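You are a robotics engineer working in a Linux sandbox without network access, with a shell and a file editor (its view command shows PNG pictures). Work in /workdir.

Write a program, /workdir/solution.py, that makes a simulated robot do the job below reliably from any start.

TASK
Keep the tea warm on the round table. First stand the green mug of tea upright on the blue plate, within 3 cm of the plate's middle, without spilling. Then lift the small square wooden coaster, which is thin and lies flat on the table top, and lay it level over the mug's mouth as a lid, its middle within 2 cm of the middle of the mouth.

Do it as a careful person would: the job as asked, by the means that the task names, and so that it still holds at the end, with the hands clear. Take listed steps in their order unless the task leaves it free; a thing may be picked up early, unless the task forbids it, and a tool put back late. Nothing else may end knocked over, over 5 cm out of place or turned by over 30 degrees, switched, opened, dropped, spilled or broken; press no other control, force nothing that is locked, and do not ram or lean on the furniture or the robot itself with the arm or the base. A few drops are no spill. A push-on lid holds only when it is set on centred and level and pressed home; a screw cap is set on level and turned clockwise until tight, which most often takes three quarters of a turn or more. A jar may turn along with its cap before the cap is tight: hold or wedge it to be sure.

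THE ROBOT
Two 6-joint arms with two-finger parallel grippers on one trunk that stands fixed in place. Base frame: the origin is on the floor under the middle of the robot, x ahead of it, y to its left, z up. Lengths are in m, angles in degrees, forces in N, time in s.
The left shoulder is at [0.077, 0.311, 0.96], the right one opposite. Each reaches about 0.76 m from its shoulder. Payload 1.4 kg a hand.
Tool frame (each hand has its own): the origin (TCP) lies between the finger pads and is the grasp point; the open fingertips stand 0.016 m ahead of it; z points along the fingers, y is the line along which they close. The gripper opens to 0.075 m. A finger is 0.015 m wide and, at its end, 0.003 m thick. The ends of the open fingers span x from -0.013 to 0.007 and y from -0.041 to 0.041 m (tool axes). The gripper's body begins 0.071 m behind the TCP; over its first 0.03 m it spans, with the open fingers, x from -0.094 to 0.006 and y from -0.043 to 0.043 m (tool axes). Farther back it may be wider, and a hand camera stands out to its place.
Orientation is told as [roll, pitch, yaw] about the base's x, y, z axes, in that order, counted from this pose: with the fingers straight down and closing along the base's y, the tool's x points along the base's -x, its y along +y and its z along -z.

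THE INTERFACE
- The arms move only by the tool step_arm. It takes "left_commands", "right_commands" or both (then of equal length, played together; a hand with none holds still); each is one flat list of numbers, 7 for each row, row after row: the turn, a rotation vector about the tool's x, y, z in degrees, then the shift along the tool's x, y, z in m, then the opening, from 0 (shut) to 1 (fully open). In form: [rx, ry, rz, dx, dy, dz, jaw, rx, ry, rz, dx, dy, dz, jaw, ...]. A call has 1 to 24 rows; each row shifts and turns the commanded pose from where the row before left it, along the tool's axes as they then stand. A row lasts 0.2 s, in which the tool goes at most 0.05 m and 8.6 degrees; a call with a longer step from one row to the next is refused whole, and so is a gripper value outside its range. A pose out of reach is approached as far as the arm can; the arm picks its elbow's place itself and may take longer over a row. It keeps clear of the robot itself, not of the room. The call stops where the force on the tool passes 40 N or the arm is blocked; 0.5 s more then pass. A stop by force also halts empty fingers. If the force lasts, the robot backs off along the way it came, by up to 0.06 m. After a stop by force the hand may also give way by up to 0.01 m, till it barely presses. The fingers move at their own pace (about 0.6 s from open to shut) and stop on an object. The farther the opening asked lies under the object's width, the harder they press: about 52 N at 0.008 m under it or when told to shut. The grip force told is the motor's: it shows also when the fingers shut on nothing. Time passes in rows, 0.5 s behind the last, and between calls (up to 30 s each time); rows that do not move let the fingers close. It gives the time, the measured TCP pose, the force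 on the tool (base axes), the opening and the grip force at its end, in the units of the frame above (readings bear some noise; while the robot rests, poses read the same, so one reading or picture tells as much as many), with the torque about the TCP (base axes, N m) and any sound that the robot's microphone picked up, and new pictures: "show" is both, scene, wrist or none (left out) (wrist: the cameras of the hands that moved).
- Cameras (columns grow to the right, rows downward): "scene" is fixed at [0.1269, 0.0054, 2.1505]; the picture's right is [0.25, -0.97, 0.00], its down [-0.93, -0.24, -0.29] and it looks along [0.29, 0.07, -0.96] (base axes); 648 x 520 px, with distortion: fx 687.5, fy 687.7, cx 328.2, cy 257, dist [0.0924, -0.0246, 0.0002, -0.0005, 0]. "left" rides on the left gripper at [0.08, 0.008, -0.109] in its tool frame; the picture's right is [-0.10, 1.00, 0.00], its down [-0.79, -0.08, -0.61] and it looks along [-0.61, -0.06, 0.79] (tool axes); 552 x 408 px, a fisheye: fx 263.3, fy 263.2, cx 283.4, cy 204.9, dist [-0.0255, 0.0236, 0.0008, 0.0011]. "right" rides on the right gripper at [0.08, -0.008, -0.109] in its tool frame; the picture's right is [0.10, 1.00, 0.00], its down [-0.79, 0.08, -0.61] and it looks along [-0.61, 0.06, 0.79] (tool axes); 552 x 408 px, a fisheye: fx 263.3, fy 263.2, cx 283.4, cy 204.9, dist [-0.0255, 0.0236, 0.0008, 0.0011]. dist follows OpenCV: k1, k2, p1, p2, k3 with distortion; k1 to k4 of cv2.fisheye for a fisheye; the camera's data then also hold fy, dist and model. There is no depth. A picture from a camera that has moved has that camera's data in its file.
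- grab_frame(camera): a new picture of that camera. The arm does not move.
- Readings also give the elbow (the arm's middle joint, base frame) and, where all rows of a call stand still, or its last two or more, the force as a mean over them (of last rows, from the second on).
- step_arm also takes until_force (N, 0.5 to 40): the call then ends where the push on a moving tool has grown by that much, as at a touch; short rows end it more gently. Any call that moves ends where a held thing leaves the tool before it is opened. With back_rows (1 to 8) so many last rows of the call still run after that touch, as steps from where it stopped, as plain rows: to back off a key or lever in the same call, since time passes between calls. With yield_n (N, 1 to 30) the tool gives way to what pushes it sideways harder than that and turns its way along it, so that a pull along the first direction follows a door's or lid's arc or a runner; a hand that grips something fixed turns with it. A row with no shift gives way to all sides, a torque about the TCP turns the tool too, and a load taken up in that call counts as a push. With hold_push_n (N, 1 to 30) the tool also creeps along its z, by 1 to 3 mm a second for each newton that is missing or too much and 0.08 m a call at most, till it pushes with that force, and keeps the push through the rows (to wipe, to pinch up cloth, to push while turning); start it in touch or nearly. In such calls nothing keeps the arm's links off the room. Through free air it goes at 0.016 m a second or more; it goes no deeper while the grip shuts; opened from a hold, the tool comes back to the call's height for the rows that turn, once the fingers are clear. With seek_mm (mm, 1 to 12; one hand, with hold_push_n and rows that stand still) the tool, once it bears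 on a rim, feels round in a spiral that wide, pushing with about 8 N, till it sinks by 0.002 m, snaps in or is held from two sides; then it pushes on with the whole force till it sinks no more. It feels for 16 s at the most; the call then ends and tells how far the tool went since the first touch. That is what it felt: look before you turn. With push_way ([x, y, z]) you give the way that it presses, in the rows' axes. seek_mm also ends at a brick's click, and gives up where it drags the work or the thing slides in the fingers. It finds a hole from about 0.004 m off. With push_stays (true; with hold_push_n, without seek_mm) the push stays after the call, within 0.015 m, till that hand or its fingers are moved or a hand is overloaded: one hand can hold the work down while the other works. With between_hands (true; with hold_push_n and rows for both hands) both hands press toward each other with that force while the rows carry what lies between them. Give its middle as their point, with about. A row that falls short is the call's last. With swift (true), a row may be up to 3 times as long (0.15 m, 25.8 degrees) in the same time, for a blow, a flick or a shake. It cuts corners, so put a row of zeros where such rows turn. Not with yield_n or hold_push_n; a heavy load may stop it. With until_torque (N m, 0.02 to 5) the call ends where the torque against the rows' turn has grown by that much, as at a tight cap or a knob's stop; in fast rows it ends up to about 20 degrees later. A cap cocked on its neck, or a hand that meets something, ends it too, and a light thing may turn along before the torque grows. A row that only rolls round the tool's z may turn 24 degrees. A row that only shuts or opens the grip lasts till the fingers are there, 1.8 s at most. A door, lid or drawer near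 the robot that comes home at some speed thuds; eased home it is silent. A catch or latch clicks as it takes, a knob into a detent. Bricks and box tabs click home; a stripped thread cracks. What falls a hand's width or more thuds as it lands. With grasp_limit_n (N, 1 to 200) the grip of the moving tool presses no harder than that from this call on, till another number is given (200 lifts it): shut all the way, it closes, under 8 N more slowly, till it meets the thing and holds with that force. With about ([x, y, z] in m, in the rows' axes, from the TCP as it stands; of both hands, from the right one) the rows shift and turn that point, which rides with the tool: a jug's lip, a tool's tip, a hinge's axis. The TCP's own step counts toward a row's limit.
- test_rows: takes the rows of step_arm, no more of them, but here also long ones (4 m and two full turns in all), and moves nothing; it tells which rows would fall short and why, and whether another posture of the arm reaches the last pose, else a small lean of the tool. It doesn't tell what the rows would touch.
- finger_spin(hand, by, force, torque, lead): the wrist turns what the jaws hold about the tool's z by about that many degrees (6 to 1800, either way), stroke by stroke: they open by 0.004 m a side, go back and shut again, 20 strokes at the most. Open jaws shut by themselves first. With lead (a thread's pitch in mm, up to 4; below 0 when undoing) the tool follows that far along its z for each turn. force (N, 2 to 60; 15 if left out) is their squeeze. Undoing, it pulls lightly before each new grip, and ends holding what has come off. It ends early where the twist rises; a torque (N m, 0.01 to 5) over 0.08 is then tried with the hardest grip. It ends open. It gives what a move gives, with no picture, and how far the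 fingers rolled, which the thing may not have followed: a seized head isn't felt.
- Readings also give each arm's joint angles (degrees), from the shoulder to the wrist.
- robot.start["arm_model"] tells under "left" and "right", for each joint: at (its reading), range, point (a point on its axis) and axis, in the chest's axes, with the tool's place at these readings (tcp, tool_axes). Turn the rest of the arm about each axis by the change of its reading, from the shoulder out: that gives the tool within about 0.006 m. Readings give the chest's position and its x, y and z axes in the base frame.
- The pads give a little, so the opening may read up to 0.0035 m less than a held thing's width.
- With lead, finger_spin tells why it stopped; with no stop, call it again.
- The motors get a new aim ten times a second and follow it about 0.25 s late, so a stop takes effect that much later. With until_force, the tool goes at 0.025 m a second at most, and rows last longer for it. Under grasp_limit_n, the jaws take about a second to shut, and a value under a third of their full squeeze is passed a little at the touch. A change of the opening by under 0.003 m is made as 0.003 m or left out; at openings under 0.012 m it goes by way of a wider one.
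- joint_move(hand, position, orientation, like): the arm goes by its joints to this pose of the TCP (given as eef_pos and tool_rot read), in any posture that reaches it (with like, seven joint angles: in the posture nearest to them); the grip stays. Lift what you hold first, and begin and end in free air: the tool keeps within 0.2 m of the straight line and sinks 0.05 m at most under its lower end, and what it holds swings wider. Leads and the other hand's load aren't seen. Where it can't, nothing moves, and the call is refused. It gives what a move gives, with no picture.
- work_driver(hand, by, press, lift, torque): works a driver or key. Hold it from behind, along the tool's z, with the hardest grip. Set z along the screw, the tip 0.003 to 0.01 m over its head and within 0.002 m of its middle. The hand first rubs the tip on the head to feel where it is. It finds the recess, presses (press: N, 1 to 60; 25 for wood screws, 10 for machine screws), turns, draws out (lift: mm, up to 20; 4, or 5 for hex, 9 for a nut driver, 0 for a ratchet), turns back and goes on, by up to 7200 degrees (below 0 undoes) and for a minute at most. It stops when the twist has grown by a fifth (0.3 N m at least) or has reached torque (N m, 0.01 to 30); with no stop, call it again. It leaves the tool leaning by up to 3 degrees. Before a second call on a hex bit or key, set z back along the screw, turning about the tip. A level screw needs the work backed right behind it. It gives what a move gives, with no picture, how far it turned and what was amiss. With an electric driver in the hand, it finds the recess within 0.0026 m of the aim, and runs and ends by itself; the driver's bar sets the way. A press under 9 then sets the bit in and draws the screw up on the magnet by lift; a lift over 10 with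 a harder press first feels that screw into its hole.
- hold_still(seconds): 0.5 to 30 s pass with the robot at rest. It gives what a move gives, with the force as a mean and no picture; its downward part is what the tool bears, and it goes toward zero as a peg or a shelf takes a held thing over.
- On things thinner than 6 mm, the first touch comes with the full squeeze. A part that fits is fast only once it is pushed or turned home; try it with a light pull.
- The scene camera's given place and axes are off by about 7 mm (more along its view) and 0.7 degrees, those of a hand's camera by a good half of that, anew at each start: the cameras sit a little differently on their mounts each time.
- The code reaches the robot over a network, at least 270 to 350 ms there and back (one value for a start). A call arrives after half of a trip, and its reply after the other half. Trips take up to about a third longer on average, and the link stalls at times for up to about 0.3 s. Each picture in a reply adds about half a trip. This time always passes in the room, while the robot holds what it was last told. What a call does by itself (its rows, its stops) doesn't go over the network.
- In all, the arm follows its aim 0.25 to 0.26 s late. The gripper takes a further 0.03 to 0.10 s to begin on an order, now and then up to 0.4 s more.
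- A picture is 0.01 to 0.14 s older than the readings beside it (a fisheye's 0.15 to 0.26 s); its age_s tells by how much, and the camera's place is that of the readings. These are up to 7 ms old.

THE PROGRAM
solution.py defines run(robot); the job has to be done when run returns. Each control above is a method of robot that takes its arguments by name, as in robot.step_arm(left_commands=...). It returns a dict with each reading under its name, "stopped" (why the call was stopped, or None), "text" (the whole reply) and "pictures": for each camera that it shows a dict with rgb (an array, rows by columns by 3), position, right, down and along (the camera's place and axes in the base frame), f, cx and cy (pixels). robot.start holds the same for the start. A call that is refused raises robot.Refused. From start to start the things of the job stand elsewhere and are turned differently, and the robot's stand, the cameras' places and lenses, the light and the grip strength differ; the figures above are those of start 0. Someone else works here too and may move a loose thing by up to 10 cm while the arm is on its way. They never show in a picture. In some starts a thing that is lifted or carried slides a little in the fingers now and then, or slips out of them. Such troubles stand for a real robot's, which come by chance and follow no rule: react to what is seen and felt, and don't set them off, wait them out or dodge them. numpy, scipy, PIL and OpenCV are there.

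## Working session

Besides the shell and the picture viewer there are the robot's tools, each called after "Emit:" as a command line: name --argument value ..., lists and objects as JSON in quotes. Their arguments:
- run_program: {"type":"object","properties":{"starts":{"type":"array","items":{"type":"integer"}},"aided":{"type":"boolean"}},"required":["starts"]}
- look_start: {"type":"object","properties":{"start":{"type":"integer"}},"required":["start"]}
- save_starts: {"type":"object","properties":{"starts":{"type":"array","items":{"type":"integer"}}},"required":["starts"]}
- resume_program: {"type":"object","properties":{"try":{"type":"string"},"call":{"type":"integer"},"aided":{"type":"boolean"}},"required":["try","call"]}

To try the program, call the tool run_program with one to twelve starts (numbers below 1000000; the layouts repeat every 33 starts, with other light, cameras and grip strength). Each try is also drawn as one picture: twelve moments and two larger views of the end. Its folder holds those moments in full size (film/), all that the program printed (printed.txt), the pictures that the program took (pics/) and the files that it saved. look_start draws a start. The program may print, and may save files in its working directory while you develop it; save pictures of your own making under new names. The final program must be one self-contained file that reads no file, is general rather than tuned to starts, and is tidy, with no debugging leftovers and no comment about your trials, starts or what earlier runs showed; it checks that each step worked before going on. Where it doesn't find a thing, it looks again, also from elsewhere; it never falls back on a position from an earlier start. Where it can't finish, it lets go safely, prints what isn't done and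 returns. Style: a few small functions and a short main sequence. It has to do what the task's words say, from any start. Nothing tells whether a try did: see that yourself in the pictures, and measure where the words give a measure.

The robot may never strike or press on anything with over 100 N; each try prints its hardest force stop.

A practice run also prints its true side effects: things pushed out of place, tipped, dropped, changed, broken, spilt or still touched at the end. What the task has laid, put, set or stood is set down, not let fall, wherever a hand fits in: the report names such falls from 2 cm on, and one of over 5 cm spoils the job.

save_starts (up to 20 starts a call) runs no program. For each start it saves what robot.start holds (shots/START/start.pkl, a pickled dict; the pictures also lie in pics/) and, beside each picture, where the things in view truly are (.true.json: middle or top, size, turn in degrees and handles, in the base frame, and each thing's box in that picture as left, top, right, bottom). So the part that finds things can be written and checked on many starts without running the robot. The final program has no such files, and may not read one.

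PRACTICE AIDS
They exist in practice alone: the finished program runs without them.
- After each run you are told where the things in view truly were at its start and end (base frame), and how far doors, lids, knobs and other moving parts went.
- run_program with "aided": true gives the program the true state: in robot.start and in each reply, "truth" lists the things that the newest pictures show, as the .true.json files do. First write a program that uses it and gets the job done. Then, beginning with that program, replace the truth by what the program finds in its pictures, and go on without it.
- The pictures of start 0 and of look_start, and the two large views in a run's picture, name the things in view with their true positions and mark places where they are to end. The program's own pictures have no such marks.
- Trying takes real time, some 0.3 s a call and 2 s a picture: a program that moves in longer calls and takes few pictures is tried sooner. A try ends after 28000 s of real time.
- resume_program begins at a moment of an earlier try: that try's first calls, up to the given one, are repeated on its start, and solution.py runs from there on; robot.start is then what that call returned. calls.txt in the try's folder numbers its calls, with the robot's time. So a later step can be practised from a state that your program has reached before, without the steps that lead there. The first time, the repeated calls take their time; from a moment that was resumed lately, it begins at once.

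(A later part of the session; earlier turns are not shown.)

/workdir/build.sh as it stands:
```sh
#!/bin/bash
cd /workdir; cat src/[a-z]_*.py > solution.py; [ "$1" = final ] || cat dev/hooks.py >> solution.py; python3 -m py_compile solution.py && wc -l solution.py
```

```bash
cd /workdir && cat src/b_vision.py; cat dev/score.py; ls runs | tail -30
```

```text
# ---------------------------------------------------------------- seeing

SHAPE_DOUBT = 0.0006


class View:
    """A picture with its lens, its camera's pose, and how well each pixel's colour suits each thing."""

    def __init__(self, picture):
        self.lens = picture
        u, _, v = np.linalg.svd(np.array([picture['right'], picture['down'], picture['along']], float).T)
        self.pose = Pose(np.array(picture['position'], float), u @ v)
        self.rgb = cv2.GaussianBlur(np.float32(picture['rgb']), (0, 0), 0.6)
        self.clear = cv2.erode(np.float32(self.rgb.sum(-1) > 12), np.ones((3, 3)), borderValue=0)
        r, g, b = self.rgb.transpose(2, 0, 1) / (self.rgb.sum(-1) + 30)
        yellow = self.rgb[..., 1] - self.rgb[..., 2]
        yellow = yellow / max(np.percentile(yellow, 93), 20)
        self.colour = {
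            'table': ramp(r - b, 0.04, 0.16),
            'plate': ramp(b - np.maximum(r, g), 0.04, 0.14),
            'mug': ramp(g - np.maximum(r, b), -0.02, 0.05) * ramp(g - b, 0.03, 0.09),
            'coaster': ramp(r - g, 0.02, 0.06) * ramp(g - b, 0, 0.04) * ramp(yellow + 3 * (g - b), 1.45, 0.85),
            'fingers': ramp(np.ptp([r, g, b], axis=0), 0.2, 0.08) * ramp(self.rgb.min(-1), 150, 120)}

    def pixels(self, points):
        lens, d = self.lens, self.lens['dist']
        x, y, z = np.moveaxis((points - self.pose.p) @ self.pose.R, -1, 0)
        if lens['model'] == 'fisheye':
            r = np.hypot(x, y) + 1e-12
            angle = np.arctan2(r, z)
            scale = angle * np.polyval([*d[3::-1], 1], angle ** 2) / r
            x, y = x * scale, y * scale
        else:
            x, y = x / z, y / z
            r2 = np.minimum(x * x + y * y, 1.5)
            scale = np.polyval([d[4], d[1], d[0], 1], r2)
            x, y = (x * scale + 2 * d[2] * x * y + d[3] * (r2 + 2 * x * x),
                    y * scale + 2 * d[3] * x * y + d[2] * (r2 + 2 * y * y))
        return vector(lens['f'] * x + lens['cx'], lens['fy'] * y + lens['cy'])

    def cover(self, corners):
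        """The part of the picture that a convex body covers, with a border."""
        between = np.linspace(corners, corners[:, None], 5)
        hull = cv2.convexHull(np.int32(self.pixels(between.reshape(-1, 3))))
        return cv2.polylines(cv2.fillConvexPoly(np.zeros_like(self.clear), hull, 1), [hull], True, 1, 5)


def sample(image, pixels):
    return cv2.remap(image, np.float32(pixels), None, cv2.INTER_LINEAR)


def hoop(radius, height, count):
    """Points round a circle and the steps from one to the next, anticlockwise."""
    points = circle(radius, count)
    return points + Z * height, np.cross(Z, points) * 2 * np.pi / count


def silhouette(foot, head, eye, cuts=1):
    """Outline of the convex body between two level polygons, as seen from eye."""
    side = np.roll(foot, -1, 0) - foot
    facing = np.einsum('ij,ij->i', np.cross(side, head - foot), eye - foot) > 0
    points, steps = [], []
    for corners, face_seen in ((head, eye[2] > head[0, 2]), (foot, eye[2] < foot[0, 2])):
        step = (np.roll(corners, -1, 0) - corners) / cuts
        sense = np.where(facing != (corners is head), 1, -1)[:, None]
        for k in range(cuts):
            points.append((corners + step * (k + 0.5))[facing != face_seen])
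            steps.append((step * sense)[facing != face_seen])
    for i in np.flatnonzero(facing != np.roll(facing, 1)):
        count = int(np.linalg.norm(head[i] - foot[i]) / 0.005) + 1
        step = (head[i] - foot[i]) / count
        points.append(foot[i] + step * (np.arange(count)[:, None] + 0.5))
        steps.append(np.tile(-step if facing[i] else step, (count, 1)))
    return np.vstack(points), np.vstack(steps)


def body(name):
    """The polygons at the foot and at the head of a thing."""
    if name == 'table':
        return circle(TABLE_RADIUS, 480) - Z * TABLE_SLAB, circle(TABLE_RADIUS, 480) - Z * 0.001
    if name == 'mug':
        return circle(MUG_FOOT, 64) + Z * 0.002, circle(MUG_RADIUS, 64) + Z * (MUG_HEIGHT - 0.001)
    square = COASTER_HALF * np.array([[1, 1, 0], [-1, 1, 0], [-1, -1, 0], [1, -1, 0]])
    return square, square + Z * COASTER_THICK


def outlines(name, eye):
    """The lines of a thing that show from eye, in its own frame: (kind, points, steps)."""
    if name == 'table':
        inlay, steps = hoop(INLAY_RADIUS, 0, 480)
        plain = span(inlay - eye) < 5 * eye[2]
        edge, along = silhouette(*body(name), eye)
        rays = np.linspace(eye, edge, 20)
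        free = ((span(rays) > TRAY_RADIUS) | (rays[..., 2] > TRAY_HEIGHT)).all(0)
        return [('edge', edge[free], along[free])] + [('stripe', inlay[plain], steps[plain])] * int(plain.any())
    if name == 'plate':
        return [('edge', *hoop(PLATE_RADIUS, PLATE_RIM, 100))] * int(eye[2] > PLATE_RIM + 0.015)
    if name == 'mug':
        mouth, steps = hoop(MOUTH_RADIUS, MUG_HEIGHT, 48)
        return ([('edge', mouth, -steps)] * int(eye[2] > MUG_HEIGHT + 0.02)
                + [('edge', *silhouette(*body(name), eye))] * int(eye[2] < 0.5))
    if name == 'coaster':
        return [('edge', *silhouette(*body(name), eye, 20))]
    lines = [np.vstack(np.linspace(side[:-1], side[1:], 6, endpoint=False, axis=1))
             for side in (OPEN_FINGER[::-1], OPEN_FINGER * [1, -1, 1])]
    return [('edge', (line[1:] + line[:-1]) / 2, np.diff(line, axis=0)) for line in lines]


def nearest_edges(view, name, kind, pixels, normals, reach):
    """For each outline point: how far along its normal the picture has that line, and how surely."""
    offsets = np.arange(-reach - 3, reach + 3.1, 0.5)
    track = pixels[:, None] + normals[:, None] * offsets[:, None]
    rgb, own, clear = (sample(image, track) for image in (view.rgb, view.colour[name], view.clear))
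    clear *= (sample(view.colour['mug'], track) < 0.5) | (name == 'mug')

    def at(values, k):
        return values[:, 6 + k:len(offsets) - 6 + k]

    if kind == 'stripe':
        pale = rgb[..., 1] + rgb[..., 2]
        score = 1.5 * (at(pale, 0) - np.maximum(at(pale, -6), at(pale, 6))) * at(own, -6) * at(own, 6)
    else:
        darker = ramp(at(rgb[..., 0], 4) / (at(rgb[..., 0], -4) + 1), 1.1, 1.4) * (name == 'coaster')
        score = np.linalg.norm(at(rgb, -2) - at(rgb, 2), axis=-1) * (at(own, -4) - at(own, 4) * (1 - darker))
    seen = at(clear, -5) * at(clear, 5) > 0.9
    score = np.maximum(score, 0) * seen
    offsets = offsets[6:-6]
    best = np.argmax(score * np.exp(-0.5 * (offsets / reach) ** 2), axis=1)
    inner = np.clip(best, 1, len(offsets) - 2)
    a, b, c = (score[np.arange(len(best)), inner + k] for k in (-1, 0, 1))
    found = offsets[inner] + 0.25 * np.clip((c - a) / np.maximum(2 * b - a - c, 1e-6), -2, 2)
    return found, ramp(b, 6, 20) * (best == inner), seen[:, len(offsets) // 2]


def match(view, name, pose, reach):
    """Outline points of a thing, their pull on the picture (per m), misses, weights and shares in view.

    Pull and miss are in pixels, or in a coarser unit for what is so near that its shape is the greater doubt.
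    """
    rows = [np.zeros((0, 9))]
    for kind, points, steps in outlines(name, pose.inverse().place(view.pose.p)):
        points, steps = pose.place(points), steps @ pose.R.T
        pixels = view.pixels(points)
        along = (view.pixels(points + steps * 0.01) - pixels) * 100
        length = np.linalg.norm(along, axis=1) + 1e-9
        normals = along[:, ::-1] * [-1, 1] / length[:, None]
        pull = ((view.pixels(points + 1e-5 * np.eye(3)[:, None]) - pixels) * normals).sum(-1).T / 1e-5
        unit = np.hypot(1, SHAPE_DOUBT * (name != 'fingers') * np.linalg.norm(pull, axis=1, keepdims=True))
        miss, sure, seen = nearest_edges(view, name, kind, pixels, normals * unit, reach)
        share = np.minimum(length / 4, 1) * (np.linalg.norm(points - view.pose.p, axis=1) > 0.04)
        rows.append(np.column_stack([points, pull / unit, miss, sure * share, seen * share]))
    rows = np.vstack(rows)
    return rows[:, :3], rows[:, 3:6], rows[:, 6], rows[:, 7], rows[:, 8]


def nudged(pose, change, pivot):
    return Pose(pivot + change[:3], turn(change[3:])) @ (pose + -pivot)


def doubt(across=0.0, up=0.0, tilt=0.0, twist=0.0):
    """How far a pose may be off, in m and degrees."""
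    return np.array([across, across, up, tilt * DEG, tilt * DEG, twist * DEG])


def fit(view, poses, doubts, reaches, pivot=None):
    """Move things and camera (which turns about pivot) until the outlines lie on the picture's edges.

    doubts names the things to be used, and 'camera' if it may move; reaches are in pixels, one a round.
    Returns the new poses and each thing's support: how many outline points agree, and how many are in view.
    """
    names = [name for name in doubts if name != 'camera']
    poses, given = {name: poses[name] for name in names}, view.pose
    spread = np.concatenate([doubts.get(name, doubt()) for name in ['camera'] + names])
    pivot = view.pose.p if pivot is None else pivot
    moved = np.zeros(len(spread))
    for reach in reaches:
        matches = [match(view, name, poses[name], reach) for name in names]
        blocks = []
        for i, (name, (points, pull, *_)) in enumerate(zip(names, matches), 1):
            block = np.zeros((len(points), len(spread)))
            block[:, :6] = -np.hstack([pull, np.cross(points - pivot, pull)])
            block[:, 6 * i:6 * i + 6] = np.hstack([pull, np.cross(points - poses[name].p, pull)])
            blocks.append(block * spread)
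        slope = np.vstack(blocks)
        miss, weight = (np.concatenate([m[k] for m in matches]) for k in (2, 3))
        step, blur = np.zeros(len(spread)), max(reach / 4, 1)
        for scale in np.geomspace(reach, blur, 6):
            trust = weight / (1 + ((miss - slope @ step) / scale) ** 2) ** 2 / (2 * blur) ** 2
            step = np.linalg.solve((slope.T * trust) @ slope + np.eye(len(spread)), slope.T @ (trust * miss) - moved)
        moved += step
        change = (step * spread).reshape(-1, 6)
        view.pose, pivot = nudged(view.pose, change[0], pivot), pivot + change[0, :3]
        poses = {name: nudged(poses[name], c, poses[name].p) for name, c in zip(names, change[1:])}
    poses['camera'], view.pose = view.pose, given
    agree = [m[3][abs(m[2] - block @ step) < 1.5].sum() for m, block in zip(matches, blocks)]
    return poses, {name: (a, m[4].sum()) for name, a, m in zip(names, agree, matches)}


def search(view, name, height, allowed):
    """The pose, standing at this height, where the picture looks most like the thing."""
    cell = 0.0025
    places = vector(*np.mgrid[0.15:1.4:cell, -0.75:0.75:cell], height)
    size, lift, band = {'table': (TABLE_RADIUS, 0, 0.02),
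                        'plate': (PLATE_RADIUS, PLATE_RIM, 0.015),
                        'mug': (MOUTH_RADIUS, MUG_HEIGHT, -0.006),
                        'coaster': (COASTER_HALF, COASTER_THICK, 0.012)}[name]
    image = sample(view.colour[name] - 0.5, view.pixels(places + Z * lift))
    half = int((size + 0.04) / cell)
    grid = vector(*np.mgrid[-half:half + 1, -half:half + 1], 0) * cell
    spins, scores = turn(Z, np.arange(0, 90, 6 if name == 'coaster' else 90) * DEG), []
    for spin in spins:
        outside = ((abs(grid @ spin).max(-1) if name == 'coaster' else span(grid)) - size) / band
        inner, outer = (outside > -1) & (outside <= 0), (outside > 0) & (outside < 1)
        contrast = inner / inner.sum() - outer / outer.sum()
        scores.append(cv2.filter2D(image, -1, contrast, borderType=cv2.BORDER_CONSTANT))
    spin, *place = peak(np.where(allowed(places), scores, -1))
    return Pose(places[tuple(place)], spins[spin])


def with_handle(view, mug):
    """The mug's pose with its x axis toward the handle; what lies in front of the wall tells nothing."""
    poses = Pose(mug.p, turn(Z, np.arange(0, 360, 3) * DEG))
    pixels = view.pixels(poses.each().place(HANDLE))
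    unseen = sample(view.cover(mug.place(np.vstack(body('mug')))), pixels)
    green = ((sample(view.colour['mug'], pixels) - 0.3) * (1 - unseen)).sum(1)
    return poses[np.argmax(np.roll(green, 1) + green + np.roll(green, -1))]


"""paste-free scoring is not possible: the true places come with the tool's reply; give: plate xy, mug xy yaw, lid xy"""
import sys,numpy as np
for l in sys.stdin:
    if not l.strip(): continue
    n,px,py,mx,my,yaw,cx,cy=map(float,l.split()); a=np.radians(yaw)
    b=np.array([mx-0.018*np.cos(a),my-0.018*np.sin(a)])
    print('%d: body-plate %.0f mm, middle-plate %.0f mm, lid-mouth %.0f mm'%(n,1000*np.hypot(*(b-[px,py])),1000*np.hypot(mx-px,my-py),1000*np.hypot(*(b-[cx,cy]))))
037_start108
037_start116
037_start12
037_start141
037_start18
037_start182
037_start19
037_start221
037_start227
037_start31
037_start32
037_start9
038_start231
038_start234
038_start238
038_start240
038_start243
038_start246
038_start250
038_start252
038_start254
038_start256
038_start260
038_start262
039_start238
039_start260
040_start260
041_start260
042_start260
043_start260
```

```bash
cd /workdir && ./build.sh final && awk 'length>120' solution.py | wc -l && grep -n "open(\|pickle\|import " solution.py && md5sum solution.py && cp solution.py old/final_c.py && rm -rf old/src_044 && cp -r src old/src_044 && python3 -m pyflakes solution.py 2>&1 | head
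```

```text
1167 solution.py
0
8:from contextlib import suppress
10:import cv2
11:import numpy as np
12:from scipy.spatial.transform import Rotation
504:    def open(self, opening):
963:    hand.open(0)
984:        hand.open(GRIP_OPENING)
affd6a7fd190b5c959c3f557aff6b5c9  solution.py
python3.13: No module named pyflakes
```

Emit:
run_program --starts '[265,266,268,269,270,272,274,275,277,278,280,281]' --aided false

```text
start 265: the program ran to its end; ended at 159 s after 90 calls; force stops 0; side effects: none; picture: runs/044_start265/film.png
truly, at the start (base frame, m): green mug middle [0.537, 0.23, 0.826], turned -90.0 degrees; waffle plate top [0.63, 0.005, 0.786], turned 78.0 degrees; wooden coaster middle [0.543, -0.203, 0.783], turned 114.0 degrees; side plate middle [0.63, 0.005, 0.79], turned 78.0 degrees
truly, at the end (base frame, m): green mug middle [0.636, -0.015, 0.832], turned -94.0 degrees; waffle plate top [0.63, 0.005, 0.786], turned 78.0 degrees; wooden coaster middle [0.633, 0.004, 0.881], turned 45.0 degrees
truly, parts that move: bamboo turntable turns from 0 (shut) to 360 (open) degrees: 0 at the start, 0 to 0 on the way, 0 at the end
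Done: the mug stands on the plate with the coaster on it as a lid.

start 266: the program ran to its end; ended at 163 s after 89 calls; force stops 0; side effects: none; picture: runs/044_start266/film.png
truly, at the start (base frame, m): green mug middle [0.625, 0.204, 0.826], turned -90.0 degrees; waffle plate top [0.577, -0.009, 0.786], turned 129.0 degrees; wooden coaster middle [0.627, -0.217, 0.783], turned 97.0 degrees; side plate middle [0.577, -0.009, 0.79], turned 129.0 degrees
truly, at the end (base frame, m): green mug middle [0.573, -0.024, 0.832], turned -115.0 degrees; waffle plate top [0.577, -0.009, 0.786], turned 129.0 degrees; wooden coaster middle [0.574, -0.006, 0.881], turned 31.0 degrees
truly, parts that move: bamboo turntable turns from 0 (shut) to 360 (open) degrees: 0 at the start, 0 to 0 on the way, 0 at the end
Done: the mug stands on the plate with the coaster on it as a lid.

start 268: the program ran to its end; ended at 248 s after 139 calls; force stops 0; side effects: none; picture: runs/044_start268/film.png
truly, at the start (base frame, m): green mug middle [0.626, 0.216, 0.826], turned -90.0 degrees; waffle plate top [0.577, -0.002, 0.786], turned -87.0 degrees; wooden coaster middle [0.614, -0.174, 0.783], turned 92.0 degrees; side plate middle [0.577, -0.002, 0.79], turned -87.0 degrees
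truly, at the end (base frame, m): green mug middle [0.573, -0.018, 0.832], turned -101.0 degrees; waffle plate top [0.577, -0.002, 0.786], turned -87.0 degrees; wooden coaster middle [0.573, 0.003, 0.881], turned 23.0 degrees
truly, parts that move: bamboo turntable turns from 0 (shut) to 360 (open) degrees: 0 at the start, 0 to 0 on the way, 0 at the end
Setback: the mug has left the fingers
Done: the mug stands on the plate with the coaster on it as a lid.

start 269: the program ran to its end; ended at 175 s after 96 calls; force stops 0; side effects: none; picture: runs/044_start269/film.png
truly, at the start (base frame, m): green mug middle [0.67, 0.139, 0.826], turned -90.0 degrees; waffle plate top [0.538, -0.058, 0.786], turned -3.0 degrees; wooden coaster middle [0.637, -0.294, 0.783], turned -28.0 degrees; side plate middle [0.538, -0.058, 0.79], turned -3.0 degrees
truly, at the end (base frame, m): green mug middle [0.538, -0.074, 0.832], turned -111.0 degrees; waffle plate top [0.538, -0.058, 0.786], turned -3.0 degrees; wooden coaster middle [0.542, -0.052, 0.881], turned -109.0 degrees
truly, parts that move: bamboo turntable turns from 0 (shut) to 360 (open) degrees: 0 at the start, 0 to 0 on the way, 0 at the end
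Setback: the right hand doesn't see the coaster where it was
Done: the mug stands on the plate with the coaster on it as a lid.

start 270: the program ran to its end; ended at 160 s after 91 calls; force stops 0; side effects: none; picture: runs/044_start270/film.png
truly, at the start (base frame, m): green mug middle [0.6, 0.187, 0.826], turned -90.0 degrees; waffle plate top [0.539, -0.011, 0.786], turned 97.0 degrees; wooden coaster middle [0.586, -0.264, 0.783], turned -147.0 degrees; side plate middle [0.539, -0.011, 0.79], turned 97.0 degrees
truly, at the end (base frame, m): green mug middle [0.537, -0.03, 0.832], turned -114.0 degrees; waffle plate top [0.539, -0.011, 0.786], turned 97.0 degrees; wooden coaster middle [0.545, -0.005, 0.881], turned 146.0 degrees
truly, parts that move: bamboo turntable turns from 0 (shut) to 360 (open) degrees: 0 at the start, 0 to 0 on the way, 0 at the end
Done: the mug stands on the plate with the coaster on it as a lid.

start 272: the program ran to its end; ended at 181 s after 98 calls; force stops 0; side effects: none; picture: runs/044_start272/film.png
truly, at the start (base frame, m): green mug middle [0.565, 0.265, 0.826], turned -90.0 degrees; waffle plate top [0.526, 0.031, 0.786], turned -7.0 degrees; wooden coaster middle [0.553, -0.209, 0.783], turned 156.0 degrees; side plate middle [0.526, 0.031, 0.79], turned -7.0 degrees
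truly, at the end (base frame, m): green mug middle [0.524, 0.012, 0.832], turned -112.0 degrees; waffle plate top [0.526, 0.031, 0.786], turned -7.0 degrees; wooden coaster middle [0.526, 0.036, 0.881], turned 80.0 degrees
truly, parts that move: bamboo turntable turns from 0 (shut) to 360 (open) degrees: 0 at the start, 0 to 0 on the way, 0 at the end
Setback: the right hand doesn't see the coaster where it was
Done: the mug stands on the plate with the coaster on it as a lid.

start 274: the program ran to its end; ended at 180 s after 102 calls; force stops 0; side effects: none; picture: runs/044_start274/film.png
truly, at the start (base frame, m): green mug middle [0.621, 0.108, 0.826], turned -90.0 degrees; waffle plate top [0.574, -0.106, 0.786], turned 154.0 degrees; wooden coaster middle [0.579, -0.316, 0.783], turned 66.0 degrees; side plate middle [0.574, -0.106, 0.79], turned 154.0 degrees
truly, at the end (base frame, m): green mug middle [0.578, -0.126, 0.832], turned -97.0 degrees; waffle plate top [0.574, -0.106, 0.786], turned 154.0 degrees; wooden coaster middle [0.574, -0.105, 0.881], turned -2.0 degrees
truly, parts that move: bamboo turntable turns from 0 (shut) to 360 (open) degrees: 0 at the start, 0 to 0 on the way, 0 at the end
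Setback: the right hand doesn't see the coaster where it was
Done: the mug stands on the plate with the coaster on it as a lid.

start 275: the program ran to its end; ended at 242 s after 130 calls; force stops 0; side effects: none; picture: runs/044_start275/film.png
truly, at the start (base frame, m): green mug middle [0.662, 0.115, 0.826], turned -90.0 degrees; waffle plate top [0.557, -0.102, 0.786], turned -144.0 degrees; wooden coaster middle [0.661, -0.316, 0.783], turned -105.0 degrees; side plate middle [0.557, -0.102, 0.79], turned -144.0 degrees
truly, at the end (base frame, m): green mug middle [0.561, -0.121, 0.832], turned -95.0 degrees; waffle plate top [0.557, -0.102, 0.786], turned -144.0 degrees; wooden coaster middle [0.557, -0.1, 0.881], turned -179.0 degrees
truly, parts that move: bamboo turntable turns from 0 (shut) to 360 (open) degrees: 0 at the start, 0 to 0 on the way, 0 at the end
Setback: the right hand doesn't see the coaster where it was
Done: the mug stands on the plate with the coaster on it as a lid.

start 277: the program ran to its end; ended at 159 s after 93 calls; force stops 0; side effects: none; picture: runs/044_start277/film.png
truly, at the start (base frame, m): green mug middle [0.55, 0.253, 0.826], turned -90.0 degrees; waffle plate top [0.578, 0.038, 0.786], turned 92.0 degrees; wooden coaster middle [0.626, -0.16, 0.783], turned -26.0 degrees; side plate middle [0.578, 0.038, 0.79], turned 92.0 degrees
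truly, at the end (base frame, m): green mug middle [0.575, 0.025, 0.832], turned -115.0 degrees; waffle plate top [0.578, 0.038, 0.786], turned 92.0 degrees; wooden coaster middle [0.575, 0.046, 0.881], turned -92.0 degrees
truly, parts that move: bamboo turntable turns from 0 (shut) to 360 (open) degrees: 0 at the start, 0 to 0 on the way, 0 at the end
Done: the mug stands on the plate with the coaster on it as a lid.

start 278: the program ran to its end; ended at 161 s after 89 calls; force stops 0; side effects: none; picture: runs/044_start278/film.png
truly, at the start (base frame, m): green mug middle [0.63, 0.27, 0.826], turned -90.0 degrees; waffle plate top [0.654, 0.011, 0.786], turned -60.0 degrees; wooden coaster middle [0.64, -0.244, 0.783], turned 1.0 degrees; side plate middle [0.654, 0.011, 0.79], turned -60.0 degrees
truly, at the end (base frame, m): green mug middle [0.658, -0.007, 0.832], turned -99.0 degrees; waffle plate top [0.654, 0.011, 0.786], turned -60.0 degrees; wooden coaster middle [0.653, 0.013, 0.881], turned -66.0 degrees
truly, parts that move: bamboo turntable turns from 0 (shut) to 360 (open) degrees: 0 at the start, 0 to 0 on the way, 0 at the end
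Done: the mug stands on the plate with the coaster on it as a lid.

start 280: the program ran to its end; ended at 156 s after 92 calls; force stops 0; side effects: none; picture: runs/044_start280/film.png
truly, at the start (base frame, m): green mug middle [0.592, 0.24, 0.826], turned -90.0 degrees; waffle plate top [0.502, -0.013, 0.786], turned -4.0 degrees; wooden coaster middle [0.512, -0.256, 0.783], turned 118.0 degrees; side plate middle [0.502, -0.013, 0.79], turned -4.0 degrees
truly, at the end (base frame, m): green mug middle [0.497, -0.028, 0.832], turned -118.0 degrees; waffle plate top [0.502, -0.013, 0.786], turned -4.0 degrees; wooden coaster middle [0.506, -0.021, 0.881], turned 151.0 degrees
Done: the mug stands on the plate with the coaster on it as a lid.

start 281: the program ran to its end; ended at 213 s after 117 calls; force stops 0; side effects: none; picture: runs/044_start281/film.png
truly, at the start (base frame, m): green mug middle [0.607, 0.138, 0.826], turned -90.0 degrees; waffle plate top [0.65, -0.07, 0.786], turned -90.0 degrees; wooden coaster middle [0.667, -0.251, 0.783], turned -146.0 degrees; side plate middle [0.65, -0.07, 0.79], turned -90.0 degrees
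truly, at the end (base frame, m): green mug middle [0.644, -0.087, 0.832], turned -113.0 degrees; waffle plate top [0.65, -0.07, 0.786], turned -90.0 degrees; wooden coaster middle [0.648, -0.063, 0.881], turned 172.0 degrees
truly, parts that move: bamboo turntable turns from 0 (shut) to 360 (open) degrees: 0 at the start, 0 to 0 on the way, 0 at the end
Done: the mug stands on the plate with the coaster on it as a lid.
```

```bash
cd /workdir && md5sum solution.py && python3 dev/score.py <<'E'
265 0.63 0.005 0.636 -0.015 -94 0.633 0.004
266 0.577 -0.009 0.573 -0.024 -115 0.574 -0.006
268 0.577 -0.002 0.573 -0.018 -101 0.573 0.003
269 0.538 -0.058 0.538 -0.074 -111 0.542 -0.052
270 0.539 -0.011 0.537 -0.03 -114 0.545 -0.005
272 0.526 0.031 0.524 0.012 -112 0.526 0.036
274 0.574 -0.106 0.578 -0.126 -97 0.574 -0.105
275 0.557 -0.102 0.561 -0.121 -95 0.557 -0.1
277 0.578 0.038 0.575 0.025 -115 0.575 0.046
278 0.654 0.011 0.658 -0.007 -99 0.653 0.013
280 0.502 -0.013 0.497 -0.028 -118 0.506 -0.021
281 0.65 -0.07 0.644 -0.087 -113 0.648 -0.063
E
grep -H Setback runs/038_*/printed.txt runs/044_*/printed.txt; ls runs/044_start269 runs/044_start269/pics | head -120
```

```text
affd6a7fd190b5c959c3f557aff6b5c9  solution.py
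265: body-plate 8 mm, middle-plate 21 mm, lid-mouth 4 mm
266: body-plate 4 mm, middle-plate 16 mm, lid-mouth 7 mm
268: body-plate 2 mm, middle-plate 16 mm, lid-mouth 5 mm
269: body-plate 7 mm, middle-plate 16 mm, lid-mouth 6 mm
270: body-plate 6 mm, middle-plate 19 mm, lid-mouth 9 mm
272: body-plate 5 mm, middle-plate 19 mm, lid-mouth 9 mm
274: body-plate 7 mm, middle-plate 20 mm, lid-mouth 7 mm
275: body-plate 6 mm, middle-plate 19 mm, lid-mouth 6 mm
277: body-plate 6 mm, middle-plate 13 mm, lid-mouth 9 mm
278: body-plate 7 mm, middle-plate 18 mm, lid-mouth 8 mm
280: body-plate 4 mm, middle-plate 16 mm, lid-mouth 9 mm
281: body-plate 1 mm, middle-plate 18 mm, lid-mouth 8 mm
runs/038_start238/printed.txt:Setback: the right hand doesn't see the coaster where it was
runs/038_start238/printed.txt:Setback: a pose is out of reach
runs/038_start252/printed.txt:Setback: the right hand doesn't see the coaster where it was
runs/038_start260/printed.txt:Setback: the right hand doesn't see the coaster where it was
runs/038_start260/printed.txt:Setback: stopped in row 6 (right hand): the force on the tool passed its limit at 40 N (the readings are from after the stop); the commanded pose is now the measured one
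runs/038_start260/printed.txt:Setback: the coaster doesn't follow the finger
runs/044_start268/printed.txt:Setback: the mug has left the fingers
runs/044_start269/printed.txt:Setback: the right hand doesn't see the coaster where it was
runs/044_start272/printed.txt:Setback: the right hand doesn't see the coaster where it was
runs/044_start274/printed.txt:Setback: the right hand doesn't see the coaster where it was
runs/044_start275/printed.txt:Setback: the right hand doesn't see the coaster where it was
runs/044_start269:
calls.txt
film
film.png
pics
printed.txt
solution.py

runs/044_start269/pics:
000_left.json
000_left.png
000_right.json
000_right.png
000_scene.json
000_scene.png
002_left.json
002_left.png
005_right.json
005_right.png
011_scene.json
011_scene.png
013_left.json
013_left.png
016_left.json
016_left.png
019_left.json
019_left.png
021_left.json
021_left.png
027_left.json
027_left.png
030_left.json
030_left.png
033_left.json
033_left.png
036_left.json
036_left.png
045_scene.json
045_scene.png
048_right.json
048_right.png
050_right.json
050_right.png
057_scene.json
057_scene.png
060_right.json
060_right.png
062_right.json
062_right.png
068_right.json
068_right.png
070_right.json
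070_right.png
073_right.json
073_right.png
075_right.json
075_right.png
082_scene.json
082_scene.png
084_right.json
084_right.png
087_right.json
087_right.png
097_right.json
097_right.png
098_scene.json
098_scene.png
100_right.json
100_right.png
101_scene.json
101_scene.png
103_right.json
103_right.png
104_scene.json
104_scene.png
106_right.json
106_right.png
107_scene.json
107_scene.png
109_right.json
109_right.png
110_scene.json
110_scene.png
118_scene.json
118_scene.png
119_right.json
119_right.png
```

View /workdir/runs/044_start268/film.png

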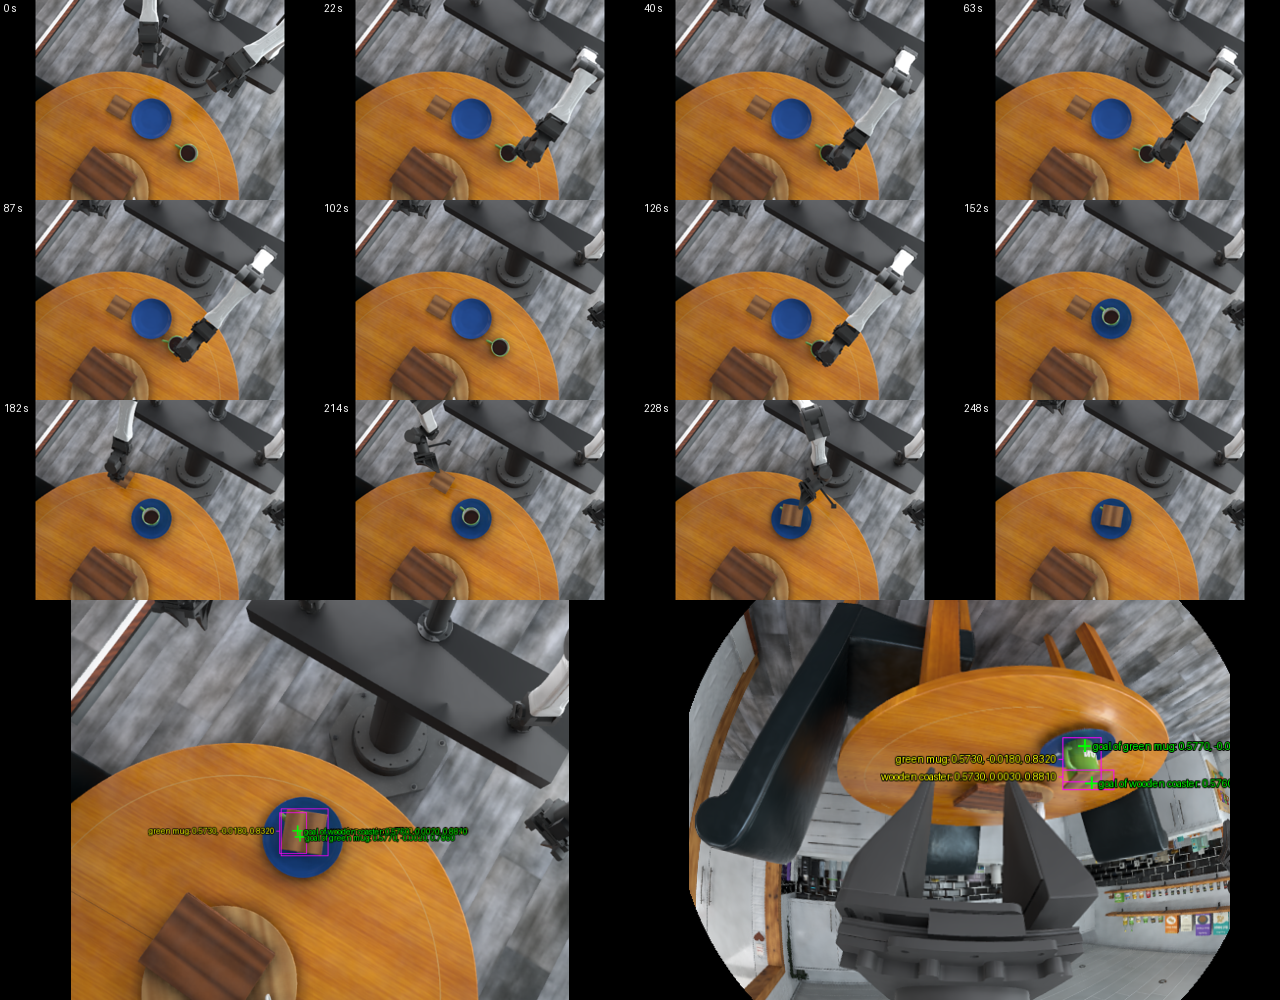

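View /workdir/runs/044_start280/film.png

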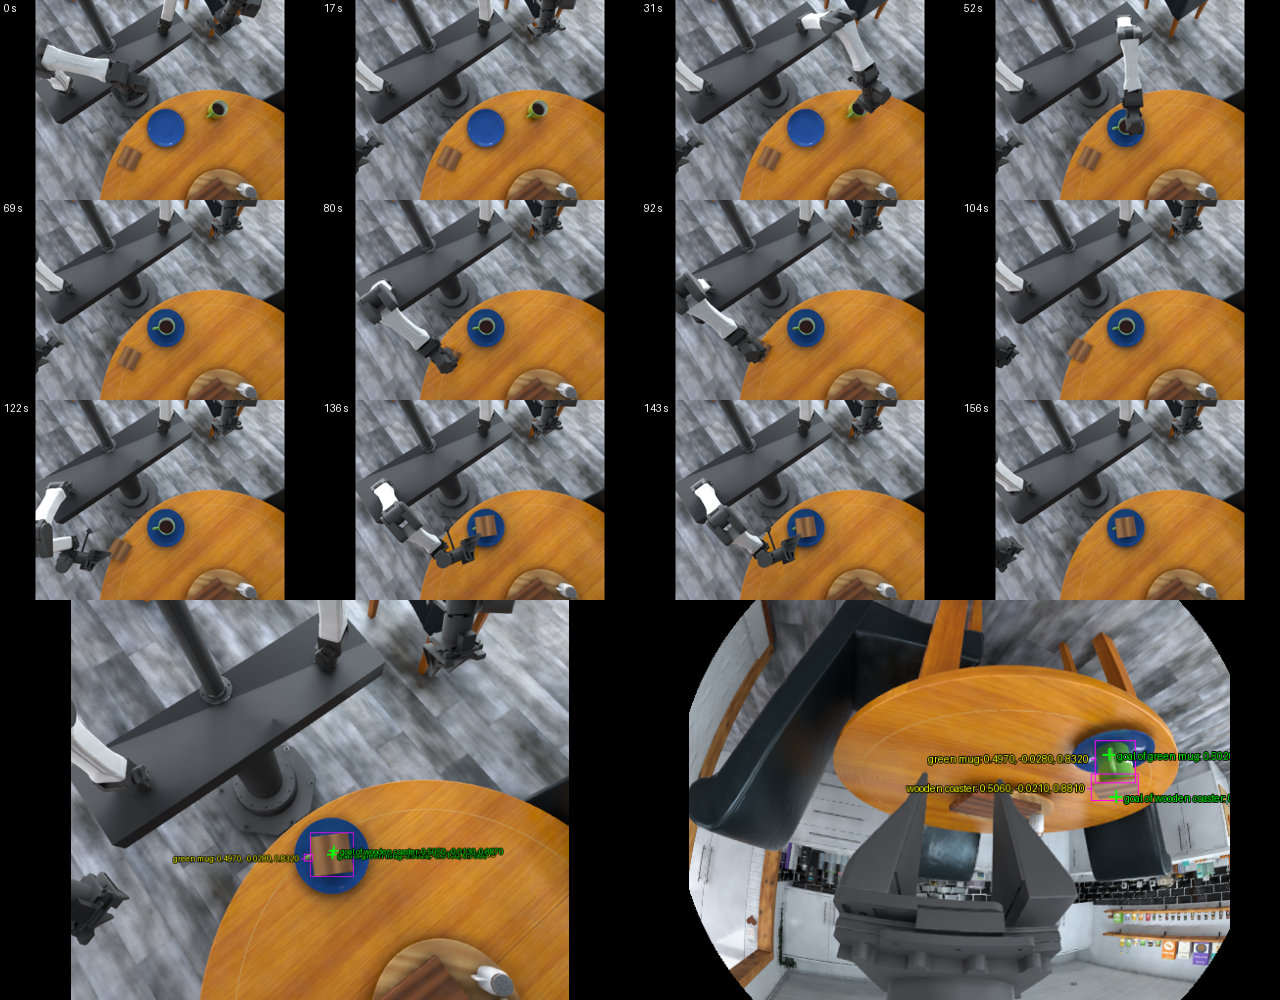

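```bash
cd /workdir && for s in 269 272 274 275 281; do echo $s $(ls runs/044_start$s/pics | grep png | sed 's/.png//' | tr '\n' ' '); done; sed -n 1,200p runs/044_start275/calls.txt | cut -c1-110 | sed -n 40,135p
```

```text
269 000_left 000_right 000_scene 002_left 005_right 011_scene 013_left 016_left 019_left 021_left 027_left 030_left 033_left 036_left 045_scene 048_right 050_right 057_scene 060_right 062_right 068_right 070_right 073_right 075_right 082_scene 084_right 087_right 097_right 098_scene 100_right 101_scene 103_right 104_scene 106_right 107_scene 109_right 110_scene 118_scene 119_right
272 000_left 000_right 000_scene 002_left 005_right 011_scene 013_left 016_left 018_left 021_left 027_left 029_left 032_left 035_left 038_left 047_scene 050_right 052_right 059_scene 062_right 064_right 070_right 072_right 075_right 077_right 084_scene 086_right 089_right 098_right 099_scene 101_right 102_scene 104_right 105_scene 107_right 108_scene 110_right 111_scene 119_scene 120_left
274 000_left 000_right 000_scene 002_left 005_right 011_scene 013_left 016_left 019_left 021_left 027_left 030_left 033_left 035_left 039_left 047_scene 049_right 052_right 058_scene 061_right 063_right 068_right 071_right 073_right 076_right 078_right 081_right 087_scene 089_right 092_right 102_right 103_scene 105_right 106_scene 108_right 109_scene 111_right 112_scene 114_right 115_scene 123_scene 124_right
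275 000_left 000_right 000_scene 002_left 005_right 011_scene 013_left 016_left 019_left 021_left 027_left 030_left 033_left 036_left 038_left 042_left 050_scene 052_right 054_right 056_right 059_right 062_right 068_right 070_right 073_right 077_right 084_scene 086_right 089_right 095_scene 097_right 100_right 104_right 107_right 109_right 112_right 114_right 120_scene 122_right 124_right 135_right 136_scene 138_right 139_scene 141_right 142_scene 144_right 145_scene 147_right 148_scene 156_scene 157_right
281 000_left 000_right 000_scene 002_left 005_right 011_scene 013_left 016_left 019_left 021_left 027_left 030_left 032_left 036_left 044_scene 047_right 048_right 051_right 053_right 056_right 062_right 064_right 067_right 070_right 074_right 081_scene 083_right 086_right 091_right 093_right 096_right 098_right 104_scene 108_left 110_left 121_left 122_scene 124_left 125_scene 127_left 128_scene 130_left 131_scene 133_left 134_scene 141_scene 142_right
40 79.3 s step_arm
41 80.7 s step_arm
42 82.5 s step_arm
43 85.0 s step_arm
44 86.3 s step_arm
45 88.1 s step_arm
46 89.5 s step_arm
47 91.5 s step_arm
48 92.8 s step_arm
49 95.0 s step_arm
50 96.2 s step_arm
51 97.8 s step_arm
52 99.2 s step_arm
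53 100.5 s step_arm
54 102.0 s step_arm
55 103.4 s step_arm
56 105.1 s step_arm
57 106.5 s step_arm
58 108.8 s step_arm
59 110.3 s step_arm
60 111.6 s step_arm
61 113.1 s step_arm
62 115.0 s step_arm
63 117.4 s step_arm
64 121.6 s step_arm
65 122.7 s joint_move
66 123.1 s grab_frame
67 128.2 s step_arm
68 129.7 s step_arm
69 132.2 s step_arm
70 133.5 s step_arm
71 134.8 s step_arm
72 137.2 s step_arm
73 141.1 s step_arm
74 142.2 s joint_move
75 142.6 s grab_frame
76 148.2 s step_arm
77 149.5 s step_arm
78 152.0 s step_arm
79 153.3 s step_arm
80 155.1 s step_arm
81 156.9 s step_arm
82 159.0 s step_arm
83 160.2 s step_arm
84 162.7 s step_arm
85 164.0 s step_arm
86 166.4 s step_arm
87 167.7 s step_arm
88 169.3 s step_arm
89 170.6 s step_arm
90 172.0 s step_arm
91 173.4 s step_arm
92 175.3 s step_arm
93 177.4 s step_arm
94 180.4 s step_arm
95 181.5 s joint_move
96 181.9 s grab_frame
97 187.5 s step_arm
98 188.8 s step_arm
99 190.8 s step_arm
100 192.1 s step_arm
101 194.1 s step_arm
102 196.0 s step_arm
103 197.2 s step_arm
104 199.1 s step_arm
105 200.7 s step_arm
106 201.8 s step_arm
107 203.8 s step_arm
108 205.8 s step_arm
109 207.1 s step_arm
110 207.9 s grab_frame
111 212.9 s step_arm
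112 214.2 s step_arm
113 214.9 s grab_frame
114 216.5 s step_arm
115 217.8 s step_arm
116 218.5 s grab_frame
117 219.8 s step_arm
118 221.2 s step_arm
119 221.9 s grab_frame
120 223.6 s step_arm
121 224.9 s step_arm
122 225.6 s grab_frame
123 227.0 s step_arm
124 228.9 s step_arm
125 231.0 s step_arm
126 236.7 s step_arm
127 238.1 s step_arm
128 239.2 s joint_move
129 239.7 s grab_frame
130 241.5 s step_arm
```

```bash
cd /workdir && python3 - <<'E'
import cv2,numpy as np
sets={269:('045_scene','048_right','050_right','057_scene'),272:('047_scene','050_right','052_right','059_scene'),274:('047_scene','049_right','052_right','058_scene'),275:('084_scene','086_right','089_right','095_scene')}
rows=[]
for s,names in sets.items():
    ims=[cv2.resize(cv2.imread(f'runs/044_start{s}/pics/{n}.png'),(400,310)) for n in names]
    for im,n in zip(ims,names): cv2.putText(im,f'{s} {n}',(5,20),0,0.6,(0,255,255),2)
    rows.append(np.hstack(ims))
cv2.imwrite('/tmp/sb.png',np.vstack(rows))
E
```

```text
(no output)
```

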